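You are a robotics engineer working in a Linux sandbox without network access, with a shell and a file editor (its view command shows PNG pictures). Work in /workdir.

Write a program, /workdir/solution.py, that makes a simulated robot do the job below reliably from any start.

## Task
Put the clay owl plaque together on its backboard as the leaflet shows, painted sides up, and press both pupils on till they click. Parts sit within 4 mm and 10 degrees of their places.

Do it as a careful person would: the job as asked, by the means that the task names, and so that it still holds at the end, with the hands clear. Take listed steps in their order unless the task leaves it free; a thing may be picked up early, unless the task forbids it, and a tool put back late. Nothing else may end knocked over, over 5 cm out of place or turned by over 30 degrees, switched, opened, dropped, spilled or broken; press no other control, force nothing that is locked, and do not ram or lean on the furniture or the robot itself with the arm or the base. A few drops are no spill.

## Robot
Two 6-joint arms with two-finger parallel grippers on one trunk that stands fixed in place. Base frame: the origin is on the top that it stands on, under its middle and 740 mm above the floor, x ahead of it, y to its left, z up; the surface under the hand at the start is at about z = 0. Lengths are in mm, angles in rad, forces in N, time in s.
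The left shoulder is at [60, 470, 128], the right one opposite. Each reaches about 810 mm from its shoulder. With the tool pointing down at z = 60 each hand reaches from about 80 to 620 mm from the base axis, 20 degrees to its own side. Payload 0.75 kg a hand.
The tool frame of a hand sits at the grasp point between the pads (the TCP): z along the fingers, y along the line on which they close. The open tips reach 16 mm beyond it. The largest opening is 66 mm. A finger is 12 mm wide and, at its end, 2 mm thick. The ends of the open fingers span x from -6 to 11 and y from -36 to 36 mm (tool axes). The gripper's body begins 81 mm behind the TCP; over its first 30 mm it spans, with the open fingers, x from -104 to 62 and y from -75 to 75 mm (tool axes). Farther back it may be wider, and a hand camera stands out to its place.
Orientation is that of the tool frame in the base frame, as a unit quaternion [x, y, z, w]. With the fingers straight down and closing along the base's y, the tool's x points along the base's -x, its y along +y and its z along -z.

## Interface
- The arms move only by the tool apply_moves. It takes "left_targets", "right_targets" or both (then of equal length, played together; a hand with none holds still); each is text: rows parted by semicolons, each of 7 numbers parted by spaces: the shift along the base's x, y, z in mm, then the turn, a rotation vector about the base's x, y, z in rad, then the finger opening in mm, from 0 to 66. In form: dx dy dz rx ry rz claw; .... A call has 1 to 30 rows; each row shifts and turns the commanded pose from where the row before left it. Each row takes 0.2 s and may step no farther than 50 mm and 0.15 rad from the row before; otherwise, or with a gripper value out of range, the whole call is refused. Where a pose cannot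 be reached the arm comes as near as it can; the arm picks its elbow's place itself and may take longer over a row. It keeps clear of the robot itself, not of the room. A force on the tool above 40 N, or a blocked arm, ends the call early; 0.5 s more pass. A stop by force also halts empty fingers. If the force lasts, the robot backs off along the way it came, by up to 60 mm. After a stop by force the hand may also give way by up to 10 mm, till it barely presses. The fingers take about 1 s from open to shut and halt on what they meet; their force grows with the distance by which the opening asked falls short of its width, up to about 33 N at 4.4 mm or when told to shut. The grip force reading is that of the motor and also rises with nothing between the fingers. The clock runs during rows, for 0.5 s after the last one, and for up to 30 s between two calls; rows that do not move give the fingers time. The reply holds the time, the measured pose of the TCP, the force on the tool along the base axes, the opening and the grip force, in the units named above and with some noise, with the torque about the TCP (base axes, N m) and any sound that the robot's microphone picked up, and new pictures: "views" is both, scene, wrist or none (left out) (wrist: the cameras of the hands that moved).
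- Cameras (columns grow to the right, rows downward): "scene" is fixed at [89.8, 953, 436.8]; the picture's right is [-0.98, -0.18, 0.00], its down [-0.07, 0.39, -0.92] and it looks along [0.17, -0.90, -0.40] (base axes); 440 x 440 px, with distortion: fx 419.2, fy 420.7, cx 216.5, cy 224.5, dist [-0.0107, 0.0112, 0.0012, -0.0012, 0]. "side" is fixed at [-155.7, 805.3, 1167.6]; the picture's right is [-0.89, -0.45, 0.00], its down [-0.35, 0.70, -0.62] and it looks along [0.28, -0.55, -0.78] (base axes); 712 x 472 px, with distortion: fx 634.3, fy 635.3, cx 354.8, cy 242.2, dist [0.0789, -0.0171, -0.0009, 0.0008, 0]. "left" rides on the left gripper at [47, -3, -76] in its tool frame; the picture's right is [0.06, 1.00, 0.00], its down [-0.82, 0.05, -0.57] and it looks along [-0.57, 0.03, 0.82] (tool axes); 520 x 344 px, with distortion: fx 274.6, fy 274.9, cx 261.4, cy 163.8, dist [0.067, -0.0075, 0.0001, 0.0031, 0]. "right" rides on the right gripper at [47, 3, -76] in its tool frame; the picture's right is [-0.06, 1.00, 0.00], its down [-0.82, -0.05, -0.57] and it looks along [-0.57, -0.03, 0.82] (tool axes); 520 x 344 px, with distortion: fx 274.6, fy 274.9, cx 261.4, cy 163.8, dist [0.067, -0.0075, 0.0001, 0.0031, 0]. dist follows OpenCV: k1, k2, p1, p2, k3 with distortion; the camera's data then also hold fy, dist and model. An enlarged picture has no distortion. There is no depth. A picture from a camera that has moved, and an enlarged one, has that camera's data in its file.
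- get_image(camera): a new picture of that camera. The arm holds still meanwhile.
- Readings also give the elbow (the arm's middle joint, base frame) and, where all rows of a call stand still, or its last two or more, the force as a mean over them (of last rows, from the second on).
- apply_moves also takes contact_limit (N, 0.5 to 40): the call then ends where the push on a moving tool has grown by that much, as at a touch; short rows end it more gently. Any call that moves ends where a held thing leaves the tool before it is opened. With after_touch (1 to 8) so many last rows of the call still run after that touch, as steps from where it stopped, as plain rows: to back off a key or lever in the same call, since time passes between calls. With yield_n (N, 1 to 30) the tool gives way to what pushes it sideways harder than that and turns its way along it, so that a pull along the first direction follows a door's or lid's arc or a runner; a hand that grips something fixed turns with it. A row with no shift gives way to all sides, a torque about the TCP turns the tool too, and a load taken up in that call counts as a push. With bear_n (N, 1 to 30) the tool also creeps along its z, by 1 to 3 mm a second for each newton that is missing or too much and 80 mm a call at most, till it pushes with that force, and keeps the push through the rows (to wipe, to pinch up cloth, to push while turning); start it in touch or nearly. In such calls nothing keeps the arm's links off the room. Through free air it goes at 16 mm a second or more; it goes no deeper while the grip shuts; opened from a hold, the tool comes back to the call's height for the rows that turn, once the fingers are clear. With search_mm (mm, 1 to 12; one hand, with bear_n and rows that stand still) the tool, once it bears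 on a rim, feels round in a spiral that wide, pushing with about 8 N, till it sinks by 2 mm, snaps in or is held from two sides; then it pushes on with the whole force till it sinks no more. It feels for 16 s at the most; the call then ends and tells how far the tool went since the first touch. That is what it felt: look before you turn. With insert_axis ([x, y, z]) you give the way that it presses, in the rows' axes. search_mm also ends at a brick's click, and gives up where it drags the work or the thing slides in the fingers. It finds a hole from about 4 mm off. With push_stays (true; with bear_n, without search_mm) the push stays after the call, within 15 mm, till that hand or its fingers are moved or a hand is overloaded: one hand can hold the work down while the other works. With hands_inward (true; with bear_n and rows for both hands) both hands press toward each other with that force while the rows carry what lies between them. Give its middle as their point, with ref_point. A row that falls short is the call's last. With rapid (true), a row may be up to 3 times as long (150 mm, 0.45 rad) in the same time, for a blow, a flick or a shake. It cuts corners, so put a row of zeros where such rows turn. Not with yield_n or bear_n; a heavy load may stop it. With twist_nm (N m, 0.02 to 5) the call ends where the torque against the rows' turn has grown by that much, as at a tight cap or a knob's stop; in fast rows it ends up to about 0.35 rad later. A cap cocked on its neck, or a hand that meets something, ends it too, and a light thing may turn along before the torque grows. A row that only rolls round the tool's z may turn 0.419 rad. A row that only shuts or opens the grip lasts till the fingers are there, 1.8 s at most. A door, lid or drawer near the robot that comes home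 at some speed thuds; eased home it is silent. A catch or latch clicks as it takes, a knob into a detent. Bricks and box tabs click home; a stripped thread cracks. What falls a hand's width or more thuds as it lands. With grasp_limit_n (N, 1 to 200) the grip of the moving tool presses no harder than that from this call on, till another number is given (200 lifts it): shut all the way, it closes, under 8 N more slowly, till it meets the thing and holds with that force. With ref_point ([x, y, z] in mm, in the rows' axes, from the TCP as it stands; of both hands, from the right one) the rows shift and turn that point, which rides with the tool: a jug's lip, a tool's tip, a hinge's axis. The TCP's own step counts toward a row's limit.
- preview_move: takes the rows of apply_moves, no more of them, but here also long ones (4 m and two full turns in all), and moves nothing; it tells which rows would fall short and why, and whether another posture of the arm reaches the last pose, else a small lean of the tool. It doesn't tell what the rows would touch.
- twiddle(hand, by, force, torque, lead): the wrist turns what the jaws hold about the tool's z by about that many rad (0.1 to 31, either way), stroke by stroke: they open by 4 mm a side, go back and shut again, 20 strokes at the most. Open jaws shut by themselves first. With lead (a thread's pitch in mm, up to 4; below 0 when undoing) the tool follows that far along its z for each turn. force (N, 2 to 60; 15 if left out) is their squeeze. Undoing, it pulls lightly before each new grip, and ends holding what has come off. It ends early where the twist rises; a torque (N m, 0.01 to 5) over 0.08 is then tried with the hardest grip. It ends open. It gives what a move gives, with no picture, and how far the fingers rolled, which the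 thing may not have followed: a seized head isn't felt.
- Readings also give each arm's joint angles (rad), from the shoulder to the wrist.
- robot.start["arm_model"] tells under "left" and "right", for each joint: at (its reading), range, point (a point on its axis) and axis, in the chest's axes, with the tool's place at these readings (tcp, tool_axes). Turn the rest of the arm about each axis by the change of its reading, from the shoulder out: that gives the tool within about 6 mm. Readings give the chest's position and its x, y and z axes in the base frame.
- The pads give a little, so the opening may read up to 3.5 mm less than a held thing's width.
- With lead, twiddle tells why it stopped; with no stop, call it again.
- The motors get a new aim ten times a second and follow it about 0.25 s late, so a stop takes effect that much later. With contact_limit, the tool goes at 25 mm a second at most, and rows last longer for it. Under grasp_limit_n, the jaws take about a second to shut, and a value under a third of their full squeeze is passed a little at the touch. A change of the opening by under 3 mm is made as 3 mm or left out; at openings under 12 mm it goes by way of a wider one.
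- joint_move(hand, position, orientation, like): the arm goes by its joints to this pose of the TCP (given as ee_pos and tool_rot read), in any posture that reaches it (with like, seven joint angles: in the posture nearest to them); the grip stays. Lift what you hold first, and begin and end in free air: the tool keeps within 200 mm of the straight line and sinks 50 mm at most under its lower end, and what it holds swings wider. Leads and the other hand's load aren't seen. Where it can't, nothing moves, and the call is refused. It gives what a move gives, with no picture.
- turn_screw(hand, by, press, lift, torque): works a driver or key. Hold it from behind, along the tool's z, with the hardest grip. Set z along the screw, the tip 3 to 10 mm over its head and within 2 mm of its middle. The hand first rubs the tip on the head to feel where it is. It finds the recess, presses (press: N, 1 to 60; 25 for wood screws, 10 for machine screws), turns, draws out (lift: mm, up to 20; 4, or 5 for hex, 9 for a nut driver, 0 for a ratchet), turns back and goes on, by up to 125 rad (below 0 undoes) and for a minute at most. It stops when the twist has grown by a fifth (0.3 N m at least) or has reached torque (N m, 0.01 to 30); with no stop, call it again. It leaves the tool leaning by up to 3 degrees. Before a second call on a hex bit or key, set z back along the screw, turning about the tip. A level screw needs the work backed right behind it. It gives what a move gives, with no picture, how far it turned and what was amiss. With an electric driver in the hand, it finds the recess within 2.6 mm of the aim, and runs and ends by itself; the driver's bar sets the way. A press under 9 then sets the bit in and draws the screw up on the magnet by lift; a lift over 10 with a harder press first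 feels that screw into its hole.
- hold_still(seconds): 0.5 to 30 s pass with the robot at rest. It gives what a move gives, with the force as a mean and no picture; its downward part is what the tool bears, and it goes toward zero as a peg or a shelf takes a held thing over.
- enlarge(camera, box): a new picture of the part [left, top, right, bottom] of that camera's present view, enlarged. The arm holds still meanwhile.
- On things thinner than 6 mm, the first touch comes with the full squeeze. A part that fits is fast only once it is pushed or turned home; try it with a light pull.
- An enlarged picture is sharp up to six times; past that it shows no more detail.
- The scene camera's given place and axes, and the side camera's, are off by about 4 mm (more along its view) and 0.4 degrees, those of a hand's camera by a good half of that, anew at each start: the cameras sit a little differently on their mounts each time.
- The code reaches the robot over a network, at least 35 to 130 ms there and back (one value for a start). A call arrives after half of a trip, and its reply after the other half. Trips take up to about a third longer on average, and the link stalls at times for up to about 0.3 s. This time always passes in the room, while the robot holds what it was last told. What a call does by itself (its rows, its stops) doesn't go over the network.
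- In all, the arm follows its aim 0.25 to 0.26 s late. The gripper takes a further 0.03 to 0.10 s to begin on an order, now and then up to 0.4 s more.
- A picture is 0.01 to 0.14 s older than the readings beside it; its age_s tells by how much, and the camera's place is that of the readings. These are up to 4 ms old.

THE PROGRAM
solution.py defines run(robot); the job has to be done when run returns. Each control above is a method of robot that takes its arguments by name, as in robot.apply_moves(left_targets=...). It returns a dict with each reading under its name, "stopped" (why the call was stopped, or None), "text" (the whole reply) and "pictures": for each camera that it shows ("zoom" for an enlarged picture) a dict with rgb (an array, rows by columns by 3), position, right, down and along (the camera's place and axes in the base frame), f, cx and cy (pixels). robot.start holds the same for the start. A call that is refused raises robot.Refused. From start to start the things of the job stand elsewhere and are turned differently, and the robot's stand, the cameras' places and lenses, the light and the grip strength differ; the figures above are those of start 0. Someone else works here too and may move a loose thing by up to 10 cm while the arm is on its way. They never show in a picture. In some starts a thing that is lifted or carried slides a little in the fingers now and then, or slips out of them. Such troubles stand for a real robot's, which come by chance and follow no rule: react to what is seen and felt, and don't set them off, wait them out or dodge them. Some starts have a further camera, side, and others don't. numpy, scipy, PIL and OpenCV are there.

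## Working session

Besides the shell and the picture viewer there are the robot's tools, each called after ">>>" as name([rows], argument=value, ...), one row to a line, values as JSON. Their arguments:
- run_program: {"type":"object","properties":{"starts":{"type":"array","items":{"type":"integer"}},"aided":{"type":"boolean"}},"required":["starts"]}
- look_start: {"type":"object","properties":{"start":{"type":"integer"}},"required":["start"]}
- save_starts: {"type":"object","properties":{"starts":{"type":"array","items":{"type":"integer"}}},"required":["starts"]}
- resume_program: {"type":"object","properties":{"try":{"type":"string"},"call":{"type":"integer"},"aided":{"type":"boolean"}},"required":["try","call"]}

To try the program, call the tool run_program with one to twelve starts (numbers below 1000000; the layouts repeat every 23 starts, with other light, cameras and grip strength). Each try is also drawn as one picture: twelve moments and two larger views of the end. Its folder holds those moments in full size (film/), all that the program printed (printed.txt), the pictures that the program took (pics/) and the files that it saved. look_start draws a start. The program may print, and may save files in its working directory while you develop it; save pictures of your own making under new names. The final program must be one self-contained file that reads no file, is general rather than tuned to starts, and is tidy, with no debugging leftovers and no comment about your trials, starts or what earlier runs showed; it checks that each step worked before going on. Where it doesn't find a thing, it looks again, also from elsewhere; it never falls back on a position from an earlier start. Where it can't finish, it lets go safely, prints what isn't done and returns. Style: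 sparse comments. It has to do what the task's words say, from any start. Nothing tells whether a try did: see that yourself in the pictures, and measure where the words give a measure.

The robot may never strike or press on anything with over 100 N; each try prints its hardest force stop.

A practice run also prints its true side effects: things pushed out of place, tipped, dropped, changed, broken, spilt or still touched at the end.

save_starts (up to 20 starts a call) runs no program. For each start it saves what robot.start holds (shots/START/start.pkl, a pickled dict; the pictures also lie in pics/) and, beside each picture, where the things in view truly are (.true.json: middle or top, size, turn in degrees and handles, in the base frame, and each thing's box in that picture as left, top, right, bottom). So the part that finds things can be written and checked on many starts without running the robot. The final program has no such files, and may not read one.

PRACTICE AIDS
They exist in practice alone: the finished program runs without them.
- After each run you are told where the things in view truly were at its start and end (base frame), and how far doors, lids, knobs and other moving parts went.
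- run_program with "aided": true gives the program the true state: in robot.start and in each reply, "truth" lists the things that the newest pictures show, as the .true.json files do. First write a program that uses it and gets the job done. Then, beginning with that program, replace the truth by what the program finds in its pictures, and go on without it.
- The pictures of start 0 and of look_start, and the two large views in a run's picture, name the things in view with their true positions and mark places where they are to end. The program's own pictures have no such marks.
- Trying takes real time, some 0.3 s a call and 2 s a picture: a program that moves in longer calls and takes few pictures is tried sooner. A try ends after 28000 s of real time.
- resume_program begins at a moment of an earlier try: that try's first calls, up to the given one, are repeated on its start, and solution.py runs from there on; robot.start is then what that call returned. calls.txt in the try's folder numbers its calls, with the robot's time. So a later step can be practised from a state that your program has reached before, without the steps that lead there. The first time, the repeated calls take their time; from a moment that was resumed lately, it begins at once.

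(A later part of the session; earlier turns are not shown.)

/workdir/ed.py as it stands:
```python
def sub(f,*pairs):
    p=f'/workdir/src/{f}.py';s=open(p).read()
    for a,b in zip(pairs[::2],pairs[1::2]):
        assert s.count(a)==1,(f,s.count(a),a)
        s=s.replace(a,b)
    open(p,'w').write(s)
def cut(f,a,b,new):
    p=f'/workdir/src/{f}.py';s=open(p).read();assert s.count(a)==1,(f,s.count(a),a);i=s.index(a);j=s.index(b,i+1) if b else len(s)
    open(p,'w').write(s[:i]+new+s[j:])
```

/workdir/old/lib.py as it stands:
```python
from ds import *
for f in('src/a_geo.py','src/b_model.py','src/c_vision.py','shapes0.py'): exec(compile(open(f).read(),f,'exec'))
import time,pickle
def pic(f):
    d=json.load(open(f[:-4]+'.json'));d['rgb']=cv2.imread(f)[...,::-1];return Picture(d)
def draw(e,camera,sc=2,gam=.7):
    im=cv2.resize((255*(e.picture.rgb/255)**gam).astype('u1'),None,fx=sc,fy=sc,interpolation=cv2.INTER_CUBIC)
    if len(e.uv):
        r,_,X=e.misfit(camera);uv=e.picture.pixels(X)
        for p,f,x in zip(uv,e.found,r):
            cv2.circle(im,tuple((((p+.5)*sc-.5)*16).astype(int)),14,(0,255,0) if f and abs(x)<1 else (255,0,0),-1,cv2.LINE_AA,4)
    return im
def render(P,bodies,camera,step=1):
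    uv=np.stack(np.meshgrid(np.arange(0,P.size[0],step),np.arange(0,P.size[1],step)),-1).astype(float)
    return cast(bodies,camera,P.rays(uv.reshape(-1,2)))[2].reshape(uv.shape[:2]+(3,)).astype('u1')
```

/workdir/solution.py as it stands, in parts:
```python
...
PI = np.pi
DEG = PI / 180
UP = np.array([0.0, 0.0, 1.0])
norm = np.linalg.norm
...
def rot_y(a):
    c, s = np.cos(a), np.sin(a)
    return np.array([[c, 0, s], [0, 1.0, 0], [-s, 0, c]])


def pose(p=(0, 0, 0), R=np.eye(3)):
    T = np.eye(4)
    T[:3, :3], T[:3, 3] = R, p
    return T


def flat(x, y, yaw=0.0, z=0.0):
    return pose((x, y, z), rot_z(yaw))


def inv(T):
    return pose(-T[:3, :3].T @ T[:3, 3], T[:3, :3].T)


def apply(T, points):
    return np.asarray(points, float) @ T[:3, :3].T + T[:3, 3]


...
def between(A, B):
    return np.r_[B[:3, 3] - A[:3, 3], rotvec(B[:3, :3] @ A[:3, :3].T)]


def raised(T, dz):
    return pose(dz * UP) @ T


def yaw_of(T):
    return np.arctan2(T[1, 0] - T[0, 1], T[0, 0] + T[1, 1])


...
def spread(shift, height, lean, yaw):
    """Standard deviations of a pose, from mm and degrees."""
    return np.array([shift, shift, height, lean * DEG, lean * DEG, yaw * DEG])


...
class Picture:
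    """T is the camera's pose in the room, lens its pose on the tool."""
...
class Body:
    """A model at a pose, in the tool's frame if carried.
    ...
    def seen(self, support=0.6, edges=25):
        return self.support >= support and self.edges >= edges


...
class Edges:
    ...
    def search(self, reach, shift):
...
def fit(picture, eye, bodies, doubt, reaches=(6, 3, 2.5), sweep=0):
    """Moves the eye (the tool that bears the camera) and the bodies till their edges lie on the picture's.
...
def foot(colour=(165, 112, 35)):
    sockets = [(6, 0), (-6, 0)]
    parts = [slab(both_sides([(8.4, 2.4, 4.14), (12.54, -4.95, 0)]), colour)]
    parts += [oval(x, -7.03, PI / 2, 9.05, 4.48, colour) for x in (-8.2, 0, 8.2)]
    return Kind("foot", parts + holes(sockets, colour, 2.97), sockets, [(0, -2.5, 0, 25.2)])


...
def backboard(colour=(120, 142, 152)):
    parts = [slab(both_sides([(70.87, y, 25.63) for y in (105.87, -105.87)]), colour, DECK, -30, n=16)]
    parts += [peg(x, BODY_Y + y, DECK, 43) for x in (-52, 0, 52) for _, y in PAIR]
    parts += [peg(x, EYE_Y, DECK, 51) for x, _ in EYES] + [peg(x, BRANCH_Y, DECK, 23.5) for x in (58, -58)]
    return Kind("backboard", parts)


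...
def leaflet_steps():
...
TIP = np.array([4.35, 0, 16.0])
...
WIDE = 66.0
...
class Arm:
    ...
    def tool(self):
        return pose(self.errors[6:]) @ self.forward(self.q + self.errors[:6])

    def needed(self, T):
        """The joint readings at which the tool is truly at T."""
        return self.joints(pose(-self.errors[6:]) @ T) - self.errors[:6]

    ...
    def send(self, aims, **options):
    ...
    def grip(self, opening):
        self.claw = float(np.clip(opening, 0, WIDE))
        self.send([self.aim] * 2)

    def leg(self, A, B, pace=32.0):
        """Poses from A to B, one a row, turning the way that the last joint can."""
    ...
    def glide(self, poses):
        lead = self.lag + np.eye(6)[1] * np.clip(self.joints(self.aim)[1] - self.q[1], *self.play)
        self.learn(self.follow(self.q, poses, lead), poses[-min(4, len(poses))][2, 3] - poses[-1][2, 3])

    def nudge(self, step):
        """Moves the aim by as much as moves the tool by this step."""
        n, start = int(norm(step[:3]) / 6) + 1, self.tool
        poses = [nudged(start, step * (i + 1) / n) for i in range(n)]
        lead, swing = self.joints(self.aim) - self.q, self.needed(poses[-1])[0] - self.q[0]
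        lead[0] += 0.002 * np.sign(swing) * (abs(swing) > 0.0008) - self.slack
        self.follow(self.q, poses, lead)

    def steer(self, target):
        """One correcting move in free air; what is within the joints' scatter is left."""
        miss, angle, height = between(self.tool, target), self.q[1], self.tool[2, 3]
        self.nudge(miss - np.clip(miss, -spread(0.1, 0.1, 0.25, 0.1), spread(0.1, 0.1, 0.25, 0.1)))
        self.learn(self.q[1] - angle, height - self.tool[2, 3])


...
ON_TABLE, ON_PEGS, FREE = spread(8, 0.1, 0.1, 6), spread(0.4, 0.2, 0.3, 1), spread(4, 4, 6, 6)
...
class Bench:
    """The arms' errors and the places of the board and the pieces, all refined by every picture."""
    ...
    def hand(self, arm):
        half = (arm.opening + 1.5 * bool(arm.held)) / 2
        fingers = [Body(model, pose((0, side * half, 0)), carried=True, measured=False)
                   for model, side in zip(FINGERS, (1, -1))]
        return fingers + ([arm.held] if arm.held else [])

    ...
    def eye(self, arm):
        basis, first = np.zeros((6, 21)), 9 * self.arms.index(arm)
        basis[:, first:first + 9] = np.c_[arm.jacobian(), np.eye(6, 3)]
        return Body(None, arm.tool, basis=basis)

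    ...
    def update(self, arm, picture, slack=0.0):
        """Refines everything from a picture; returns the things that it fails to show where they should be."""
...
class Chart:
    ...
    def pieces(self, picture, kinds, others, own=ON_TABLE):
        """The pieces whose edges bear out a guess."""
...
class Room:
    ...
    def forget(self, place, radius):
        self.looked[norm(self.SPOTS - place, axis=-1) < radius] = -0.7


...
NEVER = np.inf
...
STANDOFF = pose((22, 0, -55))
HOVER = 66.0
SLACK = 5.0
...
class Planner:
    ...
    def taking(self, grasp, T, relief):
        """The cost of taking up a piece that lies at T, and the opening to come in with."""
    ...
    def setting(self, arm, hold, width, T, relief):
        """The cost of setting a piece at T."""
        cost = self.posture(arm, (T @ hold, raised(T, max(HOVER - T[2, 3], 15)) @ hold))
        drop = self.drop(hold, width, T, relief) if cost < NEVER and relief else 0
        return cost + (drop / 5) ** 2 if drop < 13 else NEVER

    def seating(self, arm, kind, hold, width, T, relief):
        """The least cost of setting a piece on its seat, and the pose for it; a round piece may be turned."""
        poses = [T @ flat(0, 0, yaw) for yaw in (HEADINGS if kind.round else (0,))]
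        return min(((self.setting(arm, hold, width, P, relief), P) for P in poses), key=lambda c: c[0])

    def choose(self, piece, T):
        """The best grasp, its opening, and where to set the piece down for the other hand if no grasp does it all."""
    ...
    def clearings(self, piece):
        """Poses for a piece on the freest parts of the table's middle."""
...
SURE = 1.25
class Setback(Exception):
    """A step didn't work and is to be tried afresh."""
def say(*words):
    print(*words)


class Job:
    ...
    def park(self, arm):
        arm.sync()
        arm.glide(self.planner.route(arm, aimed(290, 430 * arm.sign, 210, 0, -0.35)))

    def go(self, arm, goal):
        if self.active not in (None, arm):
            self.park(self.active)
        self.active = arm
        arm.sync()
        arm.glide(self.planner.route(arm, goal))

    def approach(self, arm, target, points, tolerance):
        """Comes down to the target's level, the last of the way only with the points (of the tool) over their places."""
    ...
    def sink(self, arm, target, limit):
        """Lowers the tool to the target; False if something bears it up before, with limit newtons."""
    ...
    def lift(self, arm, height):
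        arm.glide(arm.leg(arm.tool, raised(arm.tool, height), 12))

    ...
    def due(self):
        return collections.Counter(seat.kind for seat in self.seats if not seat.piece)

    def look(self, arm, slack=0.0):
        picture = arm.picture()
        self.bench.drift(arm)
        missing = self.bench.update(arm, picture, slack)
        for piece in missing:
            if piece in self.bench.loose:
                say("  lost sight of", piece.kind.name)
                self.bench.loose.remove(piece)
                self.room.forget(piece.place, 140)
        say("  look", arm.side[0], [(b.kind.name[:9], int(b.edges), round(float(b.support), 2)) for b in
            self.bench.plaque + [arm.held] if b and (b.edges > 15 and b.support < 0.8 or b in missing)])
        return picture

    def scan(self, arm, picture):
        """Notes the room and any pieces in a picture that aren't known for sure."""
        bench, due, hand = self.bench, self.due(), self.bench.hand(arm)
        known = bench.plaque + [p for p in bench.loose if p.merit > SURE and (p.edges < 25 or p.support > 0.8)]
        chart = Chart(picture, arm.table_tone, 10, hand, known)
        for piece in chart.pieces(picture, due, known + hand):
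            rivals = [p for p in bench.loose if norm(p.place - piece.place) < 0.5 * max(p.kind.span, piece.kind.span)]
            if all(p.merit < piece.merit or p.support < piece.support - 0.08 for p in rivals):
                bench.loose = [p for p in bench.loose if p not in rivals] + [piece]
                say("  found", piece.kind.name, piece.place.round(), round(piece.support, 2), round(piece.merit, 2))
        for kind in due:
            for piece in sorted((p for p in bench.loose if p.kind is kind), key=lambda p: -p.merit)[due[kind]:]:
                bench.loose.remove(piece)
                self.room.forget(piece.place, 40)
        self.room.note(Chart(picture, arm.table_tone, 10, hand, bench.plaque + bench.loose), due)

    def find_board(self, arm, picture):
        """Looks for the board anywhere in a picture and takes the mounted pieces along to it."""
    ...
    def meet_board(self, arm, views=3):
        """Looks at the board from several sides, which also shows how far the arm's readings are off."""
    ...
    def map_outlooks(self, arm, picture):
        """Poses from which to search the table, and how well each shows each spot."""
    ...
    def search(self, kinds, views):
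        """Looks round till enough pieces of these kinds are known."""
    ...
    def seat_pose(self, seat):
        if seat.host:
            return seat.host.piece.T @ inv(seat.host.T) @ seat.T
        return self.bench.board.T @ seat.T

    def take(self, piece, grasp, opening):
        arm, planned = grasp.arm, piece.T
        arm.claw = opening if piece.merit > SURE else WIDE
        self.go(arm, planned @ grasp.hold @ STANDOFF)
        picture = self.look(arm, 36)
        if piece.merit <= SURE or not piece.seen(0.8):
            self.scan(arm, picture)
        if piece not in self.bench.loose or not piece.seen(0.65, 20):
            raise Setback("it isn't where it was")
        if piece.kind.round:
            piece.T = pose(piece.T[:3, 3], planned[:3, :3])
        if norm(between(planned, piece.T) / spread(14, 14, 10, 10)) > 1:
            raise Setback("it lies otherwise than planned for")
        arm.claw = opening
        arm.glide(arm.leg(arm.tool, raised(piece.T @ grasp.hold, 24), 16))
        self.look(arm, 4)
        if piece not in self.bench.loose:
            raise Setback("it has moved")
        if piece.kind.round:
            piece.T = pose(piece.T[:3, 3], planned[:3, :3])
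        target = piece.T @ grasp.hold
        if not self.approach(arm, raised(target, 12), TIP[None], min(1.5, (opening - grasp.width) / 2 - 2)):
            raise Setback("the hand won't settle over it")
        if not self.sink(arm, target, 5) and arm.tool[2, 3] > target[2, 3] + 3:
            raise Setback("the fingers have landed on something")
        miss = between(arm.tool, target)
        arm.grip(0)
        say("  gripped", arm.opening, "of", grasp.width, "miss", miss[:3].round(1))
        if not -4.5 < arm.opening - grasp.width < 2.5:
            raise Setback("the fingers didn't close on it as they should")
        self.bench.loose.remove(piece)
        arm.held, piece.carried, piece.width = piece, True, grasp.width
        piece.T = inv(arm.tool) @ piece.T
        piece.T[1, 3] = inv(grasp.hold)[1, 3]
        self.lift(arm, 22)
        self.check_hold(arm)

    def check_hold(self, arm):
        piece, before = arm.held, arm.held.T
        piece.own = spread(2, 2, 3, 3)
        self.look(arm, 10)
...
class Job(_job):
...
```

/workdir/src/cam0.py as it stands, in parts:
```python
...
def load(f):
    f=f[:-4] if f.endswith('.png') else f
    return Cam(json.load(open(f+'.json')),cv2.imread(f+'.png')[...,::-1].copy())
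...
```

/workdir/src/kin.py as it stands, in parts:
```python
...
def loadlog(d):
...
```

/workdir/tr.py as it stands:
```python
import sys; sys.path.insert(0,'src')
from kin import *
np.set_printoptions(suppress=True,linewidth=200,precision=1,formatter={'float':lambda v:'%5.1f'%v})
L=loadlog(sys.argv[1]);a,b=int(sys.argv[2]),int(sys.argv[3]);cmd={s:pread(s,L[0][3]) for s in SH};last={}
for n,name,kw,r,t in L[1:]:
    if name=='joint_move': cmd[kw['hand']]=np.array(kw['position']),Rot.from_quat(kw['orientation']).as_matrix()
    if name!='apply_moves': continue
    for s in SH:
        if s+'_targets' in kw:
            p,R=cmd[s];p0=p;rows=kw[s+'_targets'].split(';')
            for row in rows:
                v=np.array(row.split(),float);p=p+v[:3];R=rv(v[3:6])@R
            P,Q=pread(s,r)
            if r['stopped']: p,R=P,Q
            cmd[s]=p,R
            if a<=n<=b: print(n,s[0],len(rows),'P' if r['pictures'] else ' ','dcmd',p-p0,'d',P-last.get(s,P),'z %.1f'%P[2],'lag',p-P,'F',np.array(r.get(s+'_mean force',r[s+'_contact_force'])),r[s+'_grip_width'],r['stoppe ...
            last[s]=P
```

```bash
cd /workdir && python3 - <<'EOF'
from ed import *
sub('d_shapes',"sockets, [(0, -2.5, 0, 25.2)])","sockets, [(0, -2.5, 0, 25.2), (0, -4.77, PI / 2, 22.6, 6)])")
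cut('i_job',"        for piece in chart.pieces(picture, due, known + hand):","        for kind in due:",
'''        for piece in chart.pieces(picture, due, known + hand):
            rivals = [p for p in bench.loose if norm(p.place - piece.place) < 0.5 * max(p.kind.span, piece.kind.span)]
            if all(p.merit < piece.merit or p.support < piece.support - 0.08 for p in rivals):
                say("  found", piece.kind.name, piece.place.round(), round(piece.support, 2), round(piece.merit, 2))
                kept = next((p for p in rivals if p.kind is piece.kind), piece)
                vars(kept).update(vars(piece))
                bench.loose = [p for p in bench.loose if p not in rivals] + [kept]
''')
cut('i_job',"    def take(self, piece",None,
'''    def take(self, piece, grasp, opening):
        arm, planned = grasp.arm, piece.T

        def place():
            return pose(piece.T[:3, 3], planned[:3, :3]) if piece.kind.round else piece.T

        arm.claw = opening if piece.merit > SURE else WIDE
        self.go(arm, planned @ grasp.hold @ STANDOFF)
        self.scan(arm, self.look(arm, 36))
        if piece not in self.bench.loose or not piece.seen(0.65, 20):
            self.discard(piece)
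            raise Setback("it isn't where it was")
        cost, opening = self.planner.taking(grasp, place(), self.planner.relief(piece.place, 1.5, piece))
        if cost == NEVER or norm(between(planned, place()) / spread(14, 14, 10, 10)) > 1:
            raise Setback("it lies otherwise than planned for")
        arm.claw = opening
        arm.glide(arm.leg(arm.tool, raised(place() @ grasp.hold, 24), 16))
        self.look(arm, 4)
        if piece not in self.bench.loose:
            raise Setback("it has moved")
        target = place() @ grasp.hold
        if not self.approach(arm, raised(target, 12), TIP[None], min(1.5, (opening - grasp.width) / 2 - 2)):
            raise Setback("the hand won't settle over it")
        if not self.sink(arm, target, 5) and arm.tool[2, 3] > target[2, 3] + 3:
            raise Setback("the fingers have landed on something")
        miss = between(arm.tool, target)
        arm.grip(0)
        say("  gripped", arm.opening, "of", grasp.width, "miss", miss[:3].round(1))
        if not -4.5 < arm.opening - grasp.width < 2.5:
            raise Setback("the fingers didn't close on it as they should")
        self.bench.loose.remove(piece)
        arm.held, piece.carried, piece.width = piece, True, grasp.width
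        piece.T = inv(arm.tool) @ place()
        piece.T[1, 3] = inv(grasp.hold)[1, 3]
        self.lift(arm, 22)
        self.check_hold(arm)

    def check_hold(self, arm):
        """Finds how the piece sits in the fingers now, and returns the picture."""
        piece, before = arm.held, arm.held.T
        piece.own = spread(2, 2, 3, 3)
        picture = self.look(arm, 10)
        if arm.opening < piece.width - 8:
            raise Setback("it has slipped out")
        if not piece.seen(0.8, 12):
            pad, tries = pose(TIP - 4 * UP), []
            for pitch, x, z in itertools.product(np.arange(-45, 46, 15) * DEG, (-8, 0, 8), (0, 5)):
                tries.append(Body(piece.model, pad @ pose((x, 0, z), rot_y(pitch)) @ inv(pad) @ before,
                                  spread(4, 4, 8, 4), carried=True))
                fit(picture, Body(None, arm.tool), self.bench.hand(arm)[:2] + tries[-1:], np.eye(1), (8, 4, 2.5), 12)
            best = max(tries + [piece], key=lambda b: (b.support - 0.6) * b.edges ** 0.5)
            piece.T, piece.support, piece.edges = best.T, best.support, best.edges
        say("  hold", (between(before, piece.T) * [1, 1, 1, 57, 57, 57]).round(1), piece.edges, round(piece.support, 2))
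        return picture

    def check_board(self, arm):
        """Looks at the held piece and at the plaque under it."""
        picture, plaque = self.check_hold(arm), self.bench.plaque
        if sum(b.edges * (b.support - 0.55) for b in plaque) < 8 and not self.find_board(arm, picture):
            self.bench.board.support = 0.0
            raise Setback("the backboard isn't where it was")
        if not arm.held.seen(0.6, 12):
            raise Setback("it sits askew in the fingers")

    def let_go(self, arm):
        piece = arm.held
        arm.held, piece.carried, piece.T = None, False, arm.tool @ piece.T
        arm.grip(piece.width + SLACK)
        return piece

    def set_down(self, arm, T):
        self.go(arm, raised(T, 30) @ inv(arm.held.T))
        self.check_hold(arm)
        self.approach(arm, raised(T, 5) @ inv(arm.held.T), TIP[None], 3)
        self.sink(arm, raised(T, 0.5) @ inv(arm.held.T), 4)
        piece = self.let_go(arm)
        piece.T, piece.own = flat(*piece.T[:2, 3], yaw_of(piece.T)), ON_TABLE
        self.bench.loose.append(piece)
        self.lift(arm, 35)

    def mount(self, arm, seat):
        piece, bench = arm.held, self.bench
        relief = self.planner.relief(self.seat_pose(seat)[:3, 3], 0.8)
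        cost, T = self.planner.seating(arm, piece.kind, inv(piece.T), piece.width, self.seat_pose(seat), relief)
        if cost == NEVER:
            raise Setback("held like this, it can't be set on")
        turn = inv(self.seat_pose(seat)) @ T

        def tool_for(z):
            T = self.seat_pose(seat) @ turn
            return raised(T, z - T[2, 3]) @ inv(piece.T)

        for _ in range(3):
            self.go(arm, tool_for(HOVER))
            self.check_board(arm)
            if norm(between(arm.tool, tool_for(HOVER)) / spread(15, 15, 10, 10)) < 1:
                break
        for _ in range(4):
            if (arm.tool @ piece.T)[2, 3] > seat.tips + 25:
                arm.steer(tool_for(seat.tips + 20))
            arm.steer(tool_for(seat.tips + 9))
            self.check_board(arm)
            if self.approach(arm, tool_for(seat.tips + 0.5), apply(piece.T, piece.kind.sockets), 0.8):
                T = self.seat_pose(seat) @ turn
                drop = self.planner.drop(inv(piece.T), piece.width, T, self.planner.relief(T[:3, 3], 0.8))
                level = min(T[2, 3] + drop, seat.tips - 4)
                free = self.sink(arm, tool_for(level + 0.3), 9)
                say("  sunk", free, "drop", round(drop, 1), (between(T, arm.tool @ piece.T) * [1, 1, 1, 57, 57, 57]).round(1), arm.push)
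                self.check_hold(arm)
                if (arm.tool @ piece.T)[2, 3] < max(level + 1.5, seat.tips - 5) or piece.kind.name == "pupil":
                    break
            self.lift(arm, seat.tips + 14 - (arm.tool @ piece.T)[2, 3])
        else:
            raise Setback("it won't go on its pegs")
        if piece.kind.name == "pupil":
            arm.heard, A = "", arm.tool
            for _ in range(10):
                arm.nudge(-2 * np.eye(6)[2])
                say("   press", (arm.tool @ piece.T)[2, 3].round(1), arm.push, arm.opening)
                if "click" in arm.heard:
                    say([line for line in arm.heard.splitlines() if "click" in line])
                    break
                if arm.push > 32:
                    break
            self.lift(arm, 0)
        self.let_go(arm)
        piece.T, piece.own = T, spread(1, 3, 3, 3)
        bench.mounted.append(piece)
        self.lift(arm, HOVER + 12 - T[2, 3])
        arm.grip(WIDE)
        self.look(arm, 6)
        miss = between(self.seat_pose(seat) @ turn, piece.T)
        say("  seated", (miss * [1, 1, 1, 57, 57, 57]).round(1), piece.edges, round(piece.support, 2))
        piece.own, seat.piece = ON_PEGS, piece

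    def fetch(self, seat):
        """Takes up a piece for this seat, or else moves one to where it can be taken as needed."""
        self.search(collections.Counter([seat.kind]), 30)
        T = self.seat_pose(seat)
        plans = [(p, self.planner.choose(p, T)) for p in self.bench.loose if p.kind is seat.kind]
        plans = [(piece, *plan) for piece, plan in plans if plan]
        if not plans:
            raise Setback("it can't be found or reached")
        piece, grasp, opening, spot = min(plans, key=lambda p: (p[3] is not None, norm(p[0].place - T[:2, 3])))
        say(seat.kind.name, "call", grasp.arm.robot.n, grasp.arm.side, "tilt", round(grasp.tilt / DEG), "open", opening,
            "relay" if spot is not None else "")
        self.take(piece, grasp, opening)
        if spot is not None:
            self.set_down(grasp.arm, spot)

    def put_aside(self, arm):
        piece, here = arm.held, arm.tool[:2, 3]
        costs = [(self.planner.setting(arm, inv(piece.T), 0, T, None) + norm(T[:2, 3] - here) / 100, T)
                 for T in self.planner.clearings(piece)]
        self.set_down(arm, min(costs, key=lambda c: c[0])[1])

    def recover(self, keep):
        """Gets the hand clear after a setback; with keep, a piece that it still holds stays in it."""
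        arm = self.active
        arm.send([arm.aim])
        if arm.held and arm.opening < arm.held.width - 8:
            self.room.forget(arm.tool[:2, 3], 140)
            say("  dropped", arm.held.kind.name, arm.tool[:3, 3].round())
            arm.held = None
        if not arm.held:
            arm.grip(max(arm.opening + 6, arm.claw))
        self.lift(arm, np.clip(100 - arm.tool[2, 3], 0, 45))
        if self.bench.board.support == 0 and self.bench.board.edges:
            self.meet_board(next(a for a in (arm, *self.arms) if not a.held), 2)
        if arm.held and not keep:
            self.put_aside(arm)

    def fill(self, seat):
        trouble, mounts = None, 0
        for _ in range(14):
            try:
                if trouble:
                    self.recover(mounts % 2 == 1)
                    trouble = None
                holder = next((arm for arm in self.arms if arm.held), None)
                if holder:
                    mounts += 1
                    return self.mount(holder, seat)
                self.fetch(seat)
            except (Setback, Halted) as error:
                say("  SETBACK", error)
                trouble = error
        raise Setback(f"{seat.kind.name}: {trouble}")

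    def assemble(self):
        for arm in self.arms:
            self.park(arm)
        for arm in self.arms:
            self.meet_board(arm)
            self.map_outlooks(arm, arm.picture())
        self.search(self.due(), 30)
        for seat in self.seats:
            self.fill(seat)
        self.park(self.active)


def run(robot):
    Job(robot).assemble()
''')
sub('i_job',"""    def look(self, arm, slack=0.0):""","""    def discard(self, piece):
        if piece in self.bench.loose:
            say("  lost sight of", piece.kind.name, piece.edges)
            self.bench.loose.remove(piece)
            self.room.forget(piece.place, 140)

    def look(self, arm, slack=0.0):""",
"""            if piece in self.bench.loose:
                say("  lost sight of", piece.kind.name)
                self.bench.loose.remove(piece)
                self.room.forget(piece.place, 140)
        say""","""            self.discard(piece)
        say""",
"""    print(*words)""","""    pass""")
EOF
cat > src/dev.py <<'EOF'
import pickle, time as _time, traceback, io, base64, zlib
np.set_printoptions(suppress=True,linewidth=200)
_out=[];_R=[]
def say(*w):
    if not _out: _out.append(open('say.txt','w'))
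    print(_R[0].n if _R else '',*w,file=_out[0],flush=True)
class Logged:
    """development wrapper: records every call"""
    def __init__(s, robot):
        s._r=robot; s.start=robot.start; s.Refused=robot.Refused; s.n=0; _R.append(s)
        s.f=open('log.pkl','wb'); s._dump('start',{},robot.start)
    def _dump(s,name,kw,r):
        d={k:v for k,v in r.items() if k!='pictures'}
        d['pictures']={c:{k:v for k,v in p.items() if k!='rgb'} for c,p in (r.get('pictures') or {}).items()}
        pickle.dump((s.n,name,kw,d,_time.time()),s.f); s.f.flush()
    def __getattr__(s,name):
        fn=getattr(s._r,name)
        def call(**kw):
            s.n+=1
            r=fn(**kw); s._dump(name,kw,r); return r
        return call
_update=Bench.update;_looks=[]
def _upd(s,arm,picture,*a,**k):
    if not _looks: _looks.append(open('looks.pkl','wb'))
    def state(): return [(b.kind.name,b.T,b.own,w,int(b.edges),float(b.support)) for w,l in(('board',[s.board]),('mounted',s.mounted),('loose',s.loose),('held',[arm.held])) for b in l if b]
    before=state(),s.doubt.copy(),[x.errors for x in s.arms];r=_update(s,arm,picture,*a,**k)
    pickle.dump((arm.robot.n,arm.side,arm.lens,picture.T,before,state(),a,getattr(arm,'table_tone',None)),_looks[0]);_looks[0].flush();return r
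Bench.update=_upd
def _freeze(job):
    kinds={s.kind.name:s.kind for s in job.seats};kinds['backboard']=job.backboard
    ids={id(k):('kind',n) for n,k in kinds.items()}|{id(k.model):('model',n) for n,k in kinds.items()}
    ids|={id(job.arms[0].robot):('robot',0),id(job.outlooks):('list',0)}|{id(a.reply):('list',0) for a in job.arms}
    class P(pickle.Pickler):
        def persistent_id(s,o):
            if isinstance(o,type) and globals().get(o.__name__) is o: return ('class',o.__name__)
            return ids.get(id(o))
        def reducer_override(s,o):
            if globals().get(type(o).__name__) is type(o): return object.__new__,(type(o),),vars(o)
            return NotImplemented
    f=io.BytesIO();P(f).dump(job);return zlib.compress(f.getvalue())
def _thaw(data,robot):
    kinds={s.kind.name:s.kind for st in leaflet_steps() for s in st};kinds['backboard']=backboard()
    class U(pickle.Unpickler):
        def persistent_load(s,p): return {'class':globals().get,'kind':kinds.get,'model':lambda n:kinds[n].model,'robot':lambda n:robot,'list':lambda n:[]}[p[0]](p[1])
    return U(io.BytesIO(zlib.decompress(data))).load()
_fill=Job.fill;_ck={}
def _f(s,seat):
    _ck[_R[0].n]=_freeze(s);pickle.dump(_ck,open('ck.pkl','wb'));say('== seat',s.seats.index(seat),seat.kind.name,'t',s.arms[0].reply and s.arms[0].reply['time'])
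    return _fill(s,seat)
Job.fill=_f
CK=None
def resumed(job):
    for seat in job.seats:
        if not seat.piece: job.fill(seat)
    job.park(job.active)
_run=run
def run(robot):
    robot=Logged(robot)
    try:
        if CK:
            job=_thaw(base64.b85decode(CK),robot)
            for a in job.arms:
                p=Picture(CAM|{'rgb':np.zeros((344,520,3))});p.lens=a.lens;o,a.opening=a.opening,66;job.map_outlooks(a,p);a.opening=o
            resumed(job)
        else: _run(robot)
    except Exception as e: say(traceback.format_exc());print('CRASH',repr(e))
CAM=dict(f=274.6,fy=274.9,cx=261.4,cy=163.8,dist=[0.067,-0.0075,0.0001,0.0031,0],position=[0,0,0],right=[1,0,0],down=[0,1,0],along=[0,0,1])
EOF
cat > build.py <<'EOF'
import sys,os,pickle,base64
parts=['a_geo','b_model','c_vision','d_shapes','e_arm','f_room','g_find','h_plan','i_job']
src=''.join(open(f'/workdir/src/{p}.py').read() for p in parts)
if __name__=='__main__':
    for extra in sys.argv[1:]:
        if ':' in extra:
            d,n=extra.split(':');src+='\nCK=%r\n'%base64.b85encode(pickle.load(open(f'runs/{d}/ck.pkl','rb'))[int(n)])
        else: src+='\n'+open(f'/workdir/src/{extra}.py').read()
    open('/workdir/solution.py','w').write(src)
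EOF
python3 build.py dev && cd tmp && python3 - <<'EOF'
import runpy,pickle
G=runpy.run_path('../solution.py');st=pickle.load(open('../shots/0/start.pkl','rb'))
class F:
    Refused=Exception;start=st
J=G['Job'](F());d=G['_freeze'](J);print(len(d));J2=G['_thaw'](d,None);print(J2.seats[3].kind.name,J2.planner.bench is J2.bench)
EOF
```

```text
5446
branch True
```

>>> run_program(starts=[1,3])

```text
start 1: the program ran to its end; ended at 896 s after 542 calls; force stops 0; side effects: pq face is still touched; picture: runs/014_start1/film.png
truly, at the start (base frame, mm): plaque backboard middle [335.0, -10.0, 26.0], turned -90.0 degrees; long breast piece middle [244.0, 157.0, 5.0], turned -94.0 degrees; medium breast piece middle [509.0, 222.0, 5.0], turned -177.0 degrees; short breast piece middle [524.0, -424.0, 5.0], turned 39.0 degrees; long left wing middle [269.0, 381.0, 5.0], turned 26.0 degrees; medium left wing middle [288.0, 251.0, 5.0], turned -168.0 degrees; short left wing middle [145.0, -84.0, 5.0], turned 0.0 degrees; long right wing middle [232.0, -171.0, 5.0], turned -91.0 degrees; medium right wing middle [368.0, -167.0, 5.0], turned -78.0 degrees; short right wing middle [159.0, -277.0, 5.0], turned 15.0 degrees; owl head middle [544.0, 367.0, 5.0], turned -135.0 degrees; owl face middle [446.0, -300.0, 10.0], turned -32.0 degrees; owl beak middle [241.0, -325.0, 7.0], turned -72.0 degrees; eye ring middle [298.0, -235.0, 5.0], turned -22.0 degrees; eye ring middle [336.0, -375.0, 5.0], turned 161.0 degrees; clay branch middle [392.0, 333.0, 10.0], turned -97.0 degrees
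truly, at the end (base frame, mm): plaque backboard middle [336.0, -9.0, 26.0], turned -90.0 degrees; long breast piece middle [316.0, -9.0, 19.0], turned -90.0 degrees; medium breast piece middle [336.0, -10.0, 29.0], turned -90.0 degrees; short breast piece middle [524.0, -424.0, 5.0], turned 39.0 degrees; long left wing middle [326.0, 45.0, 19.0], turned -93.0 degrees; medium left wing middle [341.0, 43.0, 29.0], turned -90.0 degrees; short left wing middle [145.0, -84.0, 5.0], turned 0.0 degrees; long right wing middle [326.0, -63.0, 19.0], turned -86.0 degrees; medium right wing middle [341.0, -62.0, 29.0], turned -89.0 degrees; short right wing middle [159.0, -277.0, 5.0], turned 15.0 degrees; owl head middle [421.0, -9.0, 19.0], turned -90.0 degrees; owl face middle [446.0, -299.0, 10.0], turned -33.0 degrees; owl beak middle [241.0, -325.0, 7.0], turned -72.0 degrees; eye ring middle [298.0, -235.0, 5.0], turned -22.0 degrees; eye ring middle [336.0, -375.0, 5.0], turned 161.0 degrees; clay branch middle [242.0, -10.0, 24.0], turned -90.0 degrees
CRASH Setback('face: the fingers have landed on something')

start 3: the program ran to its end; ended at 989 s after 534 calls; force stops 0; side effects: none; picture: runs/014_start3/film.png
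truly, at the start (base frame, mm): plaque backboard middle [399.0, 44.0, 26.0], turned -95.0 degrees; long breast piece middle [162.0, 78.0, 5.0], turned -93.0 degrees; medium breast piece middle [467.0, 256.0, 5.0], turned -1.0 degrees; short breast piece middle [548.0, -268.0, 5.0], turned -174.0 degrees; long left wing middle [116.0, 210.0, 5.0], turned 164.0 degrees; medium left wing middle [222.0, 404.0, 5.0], turned -174.0 degrees; short left wing middle [236.0, 253.0, 5.0], turned -50.0 degrees; long right wing middle [360.0, -142.0, 5.0], turned -15.0 degrees; medium right wing middle [173.0, -16.0, 5.0], turned 11.0 degrees; short right wing middle [143.0, -300.0, 5.0], turned -73.0 degrees; owl head middle [496.0, 377.0, 5.0], turned -17.0 degrees; owl face middle [462.0, -169.0, 10.0], turned 130.0 degrees; owl beak middle [276.0, -150.0, 7.0], turned -180.0 degrees; eye ring middle [340.0, -266.0, 5.0], turned 94.0 degrees; eye ring middle [338.0, -317.0, 5.0], turned -76.0 degrees; clay branch middle [376.0, 355.0, 10.0], turned -88.0 degrees
truly, at the end (base frame, mm): plaque backboard middle [399.0, 44.0, 26.0], turned -95.0 degrees; long breast piece middle [380.0, 43.0, 19.0], turned -92.0 degrees; medium breast piece middle [467.0, 256.0, 5.0], turned -1.0 degrees; short breast piece middle [548.0, -268.0, 5.0], turned -174.0 degrees; long left wing middle [394.0, 98.0, 19.0], turned -96.0 degrees; medium left wing middle [222.0, 404.0, 5.0], turned -174.0 degrees; short left wing middle [236.0, 253.0, 5.0], turned -50.0 degrees; long right wing middle [385.0, -9.0, 19.0], turned -92.0 degrees; medium right wing middle [173.0, -16.0, 5.0], turned 11.0 degrees; short right wing middle [143.0, -300.0, 5.0], turned -73.0 degrees; owl head middle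 [483.0, 37.0, 19.0], turned -95.0 degrees; owl face middle [462.0, -169.0, 10.0], turned 130.0 degrees; owl beak middle [276.0, -150.0, 7.0], turned -180.0 degrees; eye ring middle [340.0, -266.0, 5.0], turned 94.0 degrees; eye ring middle [338.0, -317.0, 5.0], turned -76.0 degrees; clay branch middle [305.0, 53.0, 24.0], turned -95.0 degrees
CRASH Setback("medium left wing: the hand won't settle over it")
```

```bash
cd /workdir; grep -n "== seat 8" -A200 runs/014_start1/say.txt | cut -c1-150 | grep -v "look [lr] \[\]" | head -75; echo; grep "== seat 5" -A40 runs/014_start3/say.txt | cut -c1-150 | grep -v "look [lr] \[\]"
```

```text
189:315 == seat 8 foot t 564.1
190-315 foot call 315 right tilt 0 open 45.0 
192-318   found foot [ 229. -232.] 0.96 1.33
194-323   approach 3 0.6 -0.2
195-327   gripped 23.2 of 25.2 miss [0.6 0.7 0.1]
197-329   hold [-0.  -0.1 -0.   0.7  1.   0.1] 100 0.98
198-331   look r [('long brea', 66, 0.67)]
199-331   hold [-0.   0.  -0.  -0.6 -0.5 -0.2] 104 0.99
200-334   look r [('long brea', 78, 0.65), ('branch', 254, 0.7)]
201-334   hold [-0.   0.   0.  -0.2 -0.1 -0.1] 101 0.99
202-337   approach 3 0.4 -0.8
203-340   sunk True drop 0.0 [-0.4 -0.7 -0.2 -0.1  0.1  0.2] 5.87
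204-341   look r [('long brea', 83, 0.66), ('branch', 219, 0.58)]
205-341   hold [ 0.  -0.  -0.1  0.1 -0.2  0. ] 87 1.0
206-345   look r [('long brea', 54, 0.67), ('branch', 286, 0.74), ('foot', 112, 0.78)]
207-345   seated [-0.1 -0.8 -0.2  0.7 -0.3  0.1] 112 0.78
208-345 == seat 9 foot t 571.1
209-345 foot call 345 right tilt -20 open 45.0 
211-347   found foot [ 105. -318.] 0.92 1.32
213-352   approach 3 0.4 -0.2
214-356   gripped 23.6 of 25.2 miss [0.  0.5 0.2]
216-358   hold [ 0.1 -0.1  0.   0.1 -0.4  0.2] 84 0.99
217-360   look r [('long righ', 56, 0.52), ('long brea', 49, 0.49), ('medium ri', 41, 0.73), ('medium br', 85, 0.61)]
218-360   hold [-0.   0.1 -0.1 -0.2 -0.3 -0.1] 74 1.0
219-363   look r [('long righ', 64, 0.48), ('long brea', 74, 0.58), ('medium ri', 73, 0.67), ('medium br', 80, 0.65)]
220-363   hold [-0.   0.  -0.   0.2 -0.3 -0.1] 73 0.95
221-367   approach 4 0.3 -1.0
222-369   sunk True drop 0.0 [-0.1 -0.   0.5  0.1 -0.4 -0.2] 5.3
223-370   look r [('long righ', 64, 0.0), ('long brea', 83, 0.7), ('medium ri', 68, 0.54), ('medium br', 85, 0.68)]
224-370   hold [-0.  -0.  -0.3 -0.4 -0.7  0.2] 60 0.93
225-374   look r [('long righ', 108, 0.79), ('medium le', 100, 0.74), ('medium ri', 86, 0.77), ('medium br', 150, 0.72), ('foot', 70, 0.71)]
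226-374   seated [ 0.1  0.  -0.1 -0.   0.1  1.6] 70 0.71
227-374 == seat 10 face t 571.1
228-374 face call 374 right tilt 10 open 66.0 
230-376   found pupil [ 392. -381.] 0.84 1.22
231-378   look r [('head', 104, 0.77)]
232-381   approach 3 0.4 -1.3
233-383   SETBACK the fingers have landed on something
234-386 face call 386 right tilt 10 open 66.0 
237-393   approach 3 0.3 0.3
238-395   SETBACK the fingers have landed on something
239-398 face call 398 right tilt 10 open 66.0 
242-405   approach 3 0.3 0.1
243-407   SETBACK the fingers have landed on something
244-410 face call 410 right tilt 10 open 66.0 
246-412   found pupil [ 392. -381.] 0.88 1.25
248-417   approach 3 0.6 -0.3
249-419   SETBACK the fingers have landed on something
250-422 face call 422 right tilt 10 open 66.0 
253-429   approach 3 0.5 0.1
254-431   SETBACK the fingers have landed on something
255-434 face call 434 right tilt 10 open 66.0 
258-441   approach 3 1.6 -1.7
259-443   SETBACK the fingers have landed on something
260-446 face call 446 right tilt 10 open 66.0 
263-455   approach 5 0.5 -0.6
264-457   SETBACK the fingers have landed on something
265-460 face call 460 right tilt 10 open 66.0 
268-467   approach 3 0.4 -0.0
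269-469   SETBACK the fingers have landed on something
270-472 face call 472 right tilt 10 open 66.0 
273-479   approach 3 0.4 -0.3
274-481   SETBACK the fingers have landed on something
275-484 face call 484 right tilt 10 open 66.0 
278-490   approach 2 0.6 1.4
279-493   SETBACK the fingers have landed on something
280-496 face call 496 right tilt 10 open 66.0 
283-503   approach 3 0.9 -0.1
284-505   SETBACK the fingers have landed on something
285-508 face call 508 right tilt 10 open 66.0 
288-515   approach 3 0.8 0.5
289-518   SETBACK the fingers have landed on something
290-521 face call 521 right tilt 10 open 66.0 
293-528   approach 3 0.4 0.5
294-530   SETBACK the fingers have landed on something

200 == seat 5 medium left wing t 369.6
200 medium left wing call 200 left tilt 0 open 60.0 
223   approach 17 1.3 11.0
226   SETBACK the fingers have landed on something
229 medium left wing call 229 left tilt 0 open 60.0 
251   approach 17 8.2 29.5
251   SETBACK the hand won't settle over it
254 medium left wing call 254 left tilt 0 open 60.0 
276   approach 17 13.1 40.8
276   SETBACK the hand won't settle over it
279 medium left wing call 279 left tilt 0 open 60.0 
302   approach 17 34.6 153.9
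302   SETBACK the hand won't settle over it
305 medium left wing call 305 left tilt 0 open 60.0 
327   approach 17 101.4 127.9
327   SETBACK the hand won't settle over it
330 medium left wing call 330 left tilt 0 open 60.0 
352   approach 17 87.2 88.0
352   SETBACK the hand won't settle over it
355 medium left wing call 355 left tilt 0 open 60.0 
357   lost sight of medium left wing 0
357   SETBACK it isn't where it was
362   found medium left wing [224. 408.] 0.98 1.33
362 medium left wing call 362 left tilt 0 open 60.0 
388   approach 17 2.5 396.8
```

```bash
cd /workdir && python3 - <<'EOF'
from lib import *
for d in ('runs/014_start1','runs/014_start3'):
    L=loadlog(d);print(time.ctime(L[0][4]),time.ctime(L[-1][4]))
L=loadlog('runs/014_start3')
for n in list(range(201,212))+[222,228,229,230,250]: print(n,np.array(L[n][3]['left_joint angles']).round(3).tolist(),L[n][3]['left_ee_pos'],L[n][3]['text'][:0])
print(L[206][3]['text'][:900])
for j in L[0][3]['arm_model']['left']['joints'] if 'joints' in L[0][3]['arm_model']['left'] else L[0][3]['arm_model']['left'].items(): print(j)
EOF
python3 tr.py runs/014_start3 201 212; python3 tr.py runs/014_start1 378 386; python3 lk.py runs/014_start1 face 2 376 378
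```

```text
Fri Jan  1 05:13:36 2027 Fri Jan  1 05:26:00 2027
Fri Jan  1 05:13:36 2027 Fri Jan  1 05:23:54 2027
201 [0.487, -0.435, 0.0, 2.52, -0.002, 1.051, 2.159] [228.1, 381.6, 77.9] 
202 [0.487, -0.436, 0.0, 2.52, -0.002, 1.051, 2.159] [227.9, 381.7, 77.8] 
203 [0.487, -0.436, 0.0, 2.522, -0.002, 1.051, 2.159] [227.7, 381.8, 77.7] 
204 [0.401, -0.389, 0.0, 2.623, -0.002, 0.915, 2.091] [222.0, 401.6, 43.7] 
205 [0.4, -0.389, 0.0, 2.625, -0.002, 0.915, 2.091] [221.9, 401.7, 43.5] 
206 [0.398, -0.386, 0.0, 2.627, -0.002, 0.909, 2.087] [222.4, 402.1, 42.4] 
207 [0.398, -0.386, 0.0, 2.627, -0.002, 0.908, 2.087] [222.2, 402.2, 42.3] 
208 [0.396, -0.386, 0.0, 2.627, -0.002, 0.908, 2.087] [222.1, 402.3, 42.1] 
209 [0.396, -0.384, 0.0, 2.628, -0.002, 0.908, 2.087] [222.1, 402.3, 41.9] 
210 [0.396, -0.384, 0.0, 2.628, -0.002, 0.906, 2.087] [221.9, 402.4, 41.8] 
211 [0.396, -0.384, 0.0, 2.628, -0.002, 0.906, 2.087] [221.7, 402.4, 41.7] 
222 [0.396, -0.382, 0.0, 2.632, -0.002, 0.904, 2.087] [220.9, 403.0, 40.6] 
228 [0.396, -0.382, 0.0, 2.632, -0.002, 0.904, 2.087] [220.7, 403.1, 40.4] 
229 [0.525, -0.552, 0.0, 2.227, -0.033, 1.36, 2.22] [247.5, 368.9, 184.9] 
230 [0.597, -0.489, 0.0, 2.215, -0.038, 1.323, 2.3] [251.6, 349.1, 175.5] 
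250 [0.398, -0.457, 0.0, 2.608, -0.005, 1.019, 2.087] [213.5, 406.4, 59.2] 
time: 382.3
left_ee_pos: [222.4, 402.1, 42.4]
left_tool_rot: [0.748, -0.663, -0.004, 0.001]
left_contact_force: [-1.0, -1.7, 7.6]
left_ft_torque: [0.13, 0.31, 0.02]
left_grip_width: 60.0
left_grasp_force: 0.1
left_joint angles: [0.398, -0.386, 0.0, 2.627, -0.002, 0.909, 2.087]
left_elbow: [6.8, 491.9, 427.9]
left hand out of reach, approached as far as the arm can: row 2 (row 2: the arm would meet the robot's body; short by 4.0 mm and 0.0 rad)
right_ee_pos: [280.7, -439.8, 216.1]
right_tool_rot: [0.005, 0.985, -0.037, -0.171]
right_contact_force: [-0.3, -0.7, 0.0]
right_ft_torque: [0.03, 0.01, 0.03]
right_grip_width: 65.6
right_grasp_force: 0.1
right_joint angles: [0.152, -0.22, 0.0, 1.89, -0.019, 1.82, 0.161]
right_elbow: [53.0, -471.2, 434.1]
left joints allow a turn about the tool's z of: [2.967, -0.873]
chest position: [-0.1, 0.0, 127.8]
chest axes: [[1.0, 0.0, 0.0], [0.0, 1.0, 0.0],
('at', [0.90303, 0.30002, 0.0, 1.11108, -0.0007, 1.74428, 0.90094])
('range', [[-3.05433, 3.05433], [-1.81514, 1.22173], [0.0, 0.0], [0.03491, 3.10669], [-3.05433, 3.05433], [-1.8326, 2.19911], [-3.05433, 3.05433]])
('point', [[60.0, 470.0, -48.0], [60.0, 470.0, 0.0], [60.0, 470.0, 0.0], [150.1, 355.7, 269.0], [272.4, 200.7, 300.8], [333.6, 123.1, 316.7], [332.7, 124.3, 212.0]])
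('axis', [[0.0, 0.0, -1.0], [0.7852, 0.6193, 0.0], [0.0, 0.0, 0.0], [0.7852, 0.6193, 0.0], [-0.6114, 0.7752, -0.1589], [0.7851, 0.6194, 0.0007], [0.0081, -0.0114, 0.9999]])
('slides', [False, False, False, False, False, False, False])
('tcp', [332.0, 125.4, 117.0])
('tool_axes', [[-1.0, 0.001, 0.0073], [0.0011, 0.9999, 0.0114], [-0.0073, 0.0114, -0.9999]])
201 l 30   dcmd [-255.6 318.5 -26.9] d [-252.4 316.3 -10.6] z 77.9 lag [ -1.1   0.7   0.6] F [ 10.1  -6.9  -2.2] 60.0 
202 l 1   dcmd [  0.0   0.0   0.0] d [ -0.2   0.1  -0.1] z 77.8 lag [ -0.9   0.6   0.7] F [ 10.2  -6.9  -2.1] 60.0 
203 l 1 P dcmd [  0.0   0.0   0.0] d [ -0.2   0.1  -0.1] z 77.7 lag [ -0.7   0.5   0.8] F [ 10.0  -6.8  -1.9] 60.0 
204 l 7   dcmd [ -5.2  21.1 -36.8] d [ -5.7  19.8 -34.0] z 43.7 lag [ -0.2   1.8  -2.0] F [  0.0  -2.4   7.6] 60.0 
205 l 1 P dcmd [  0.0   0.0   0.0] d [ -0.1   0.1  -0.2] z 43.5 lag [ -0.1   1.7  -1.8] F [ -0.2  -1.8   7.8] 60.0 
206 l 4   dcmd [ -0.1   2.1  -7.4] d [  0.5   0.4  -1.1] z 42.4 lag [ -0.7   3.4  -8.1] F [ -1.0  -1.7   7.6] 60.0 
207 l 4   dcmd [ -0.8   1.8  -6.8] d [ -0.2   0.1  -0.1] z 42.3 lag [ -1.3   5.1 -14.8] F [ -0.2  -2.5   7.2] 60.0 
208 l 4   dcmd [ -0.8   1.8  -6.7] d [ -0.1   0.1  -0.2] z 42.1 lag [ -2.0   6.7 -21.3] F [  0.0  -1.4   7.1] 60.0 
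209 l 4   dcmd [ -0.9   1.7  -6.5] d [  0.0   0.0  -0.2] z 41.9 lag [ -3.0   8.5 -27.6] F [  0.2   0.1   6.5] 60.0 
210 l 4   dcmd [ -1.2   1.8  -6.3] d [ -0.2   0.1  -0.1] z 41.8 lag [ -3.9  10.2 -33.8] F [ -1.1  -0.5   6.6] 60.0 
211 l 4   dcmd [ -1.3   1.8  -6.2] d [ -0.2   0.0  -0.1] z 41.7 lag [ -5.0  11.9 -39.9] F [ -0.8  -0.9   6.8] 60.0 
212 l 4   dcmd [ -1.4   1.9  -6.1] d [ -0.1   0.1  -0.2] z 41.5 lag [ -6.2  13.7 -45.7] F [ -1.2   1.0   5.6] 60.0 
378 r 1 P dcmd [  0.0   0.0   0.0] d [ -0.2   0.0  -0.2] z 43.6 lag [  0.0   2.5   1.9] F [  1.2  -0.3   5.5] 66.0 
379 r 4   dcmd [ -1.6   1.6  -7.3] d [ -1.4   1.6  -7.8] z 35.8 lag [ -0.2   2.5   2.4] F [  1.8  -0.4   5.8] 66.0 
380 r 3   dcmd [  0.1  -0.8  -3.2] d [  0.0   0.4  -3.4] z 32.4 lag [ -0.1   1.3   2.7] F [  1.6   0.2   5.5] 66.0 
381 r 3   dcmd [ -0.4   0.3  -2.6] d [ -0.7  -0.1  -3.5] z 28.9 lag [  0.1   1.7   3.6] F [ -3.1  -1.8   3.4] 66.0 
382 r 3   dcmd [ -0.3   0.1  -5.4] d [  0.2   0.1  -3.2] z 25.7 lag [ -0.4   1.7   1.4] F [  1.5  -0.1   5.7] 66.0 
383 r 3   dcmd [ -0.0   0.1  -4.0] d [  0.0   0.0  -0.2] z 25.5 lag [ -0.4   1.8  -2.4] F [  2.4  -0.7  14.6] 66.0 
384 r 1   dcmd [  0.0   0.0   0.0] d [  0.0   0.0   0.1] z 25.6 lag [ -0.4   1.8  -2.5] F [  2.8  -0.8  16.0] 66.0 
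385 r 2   dcmd [  0.0   0.0   0.0] d [  0.0   0.0   0.0] z 25.6 lag [ -0.4   1.8  -2.5] F [  2.9  -1.0  15.5] 66.0 
386 r 8   dcmd [  2.4  -0.1  65.6] d [ -3.2   0.5  41.7] z 67.3 lag [  5.2   1.1  21.3] F [  1.1   0.9  -8.4] 66.0 
```

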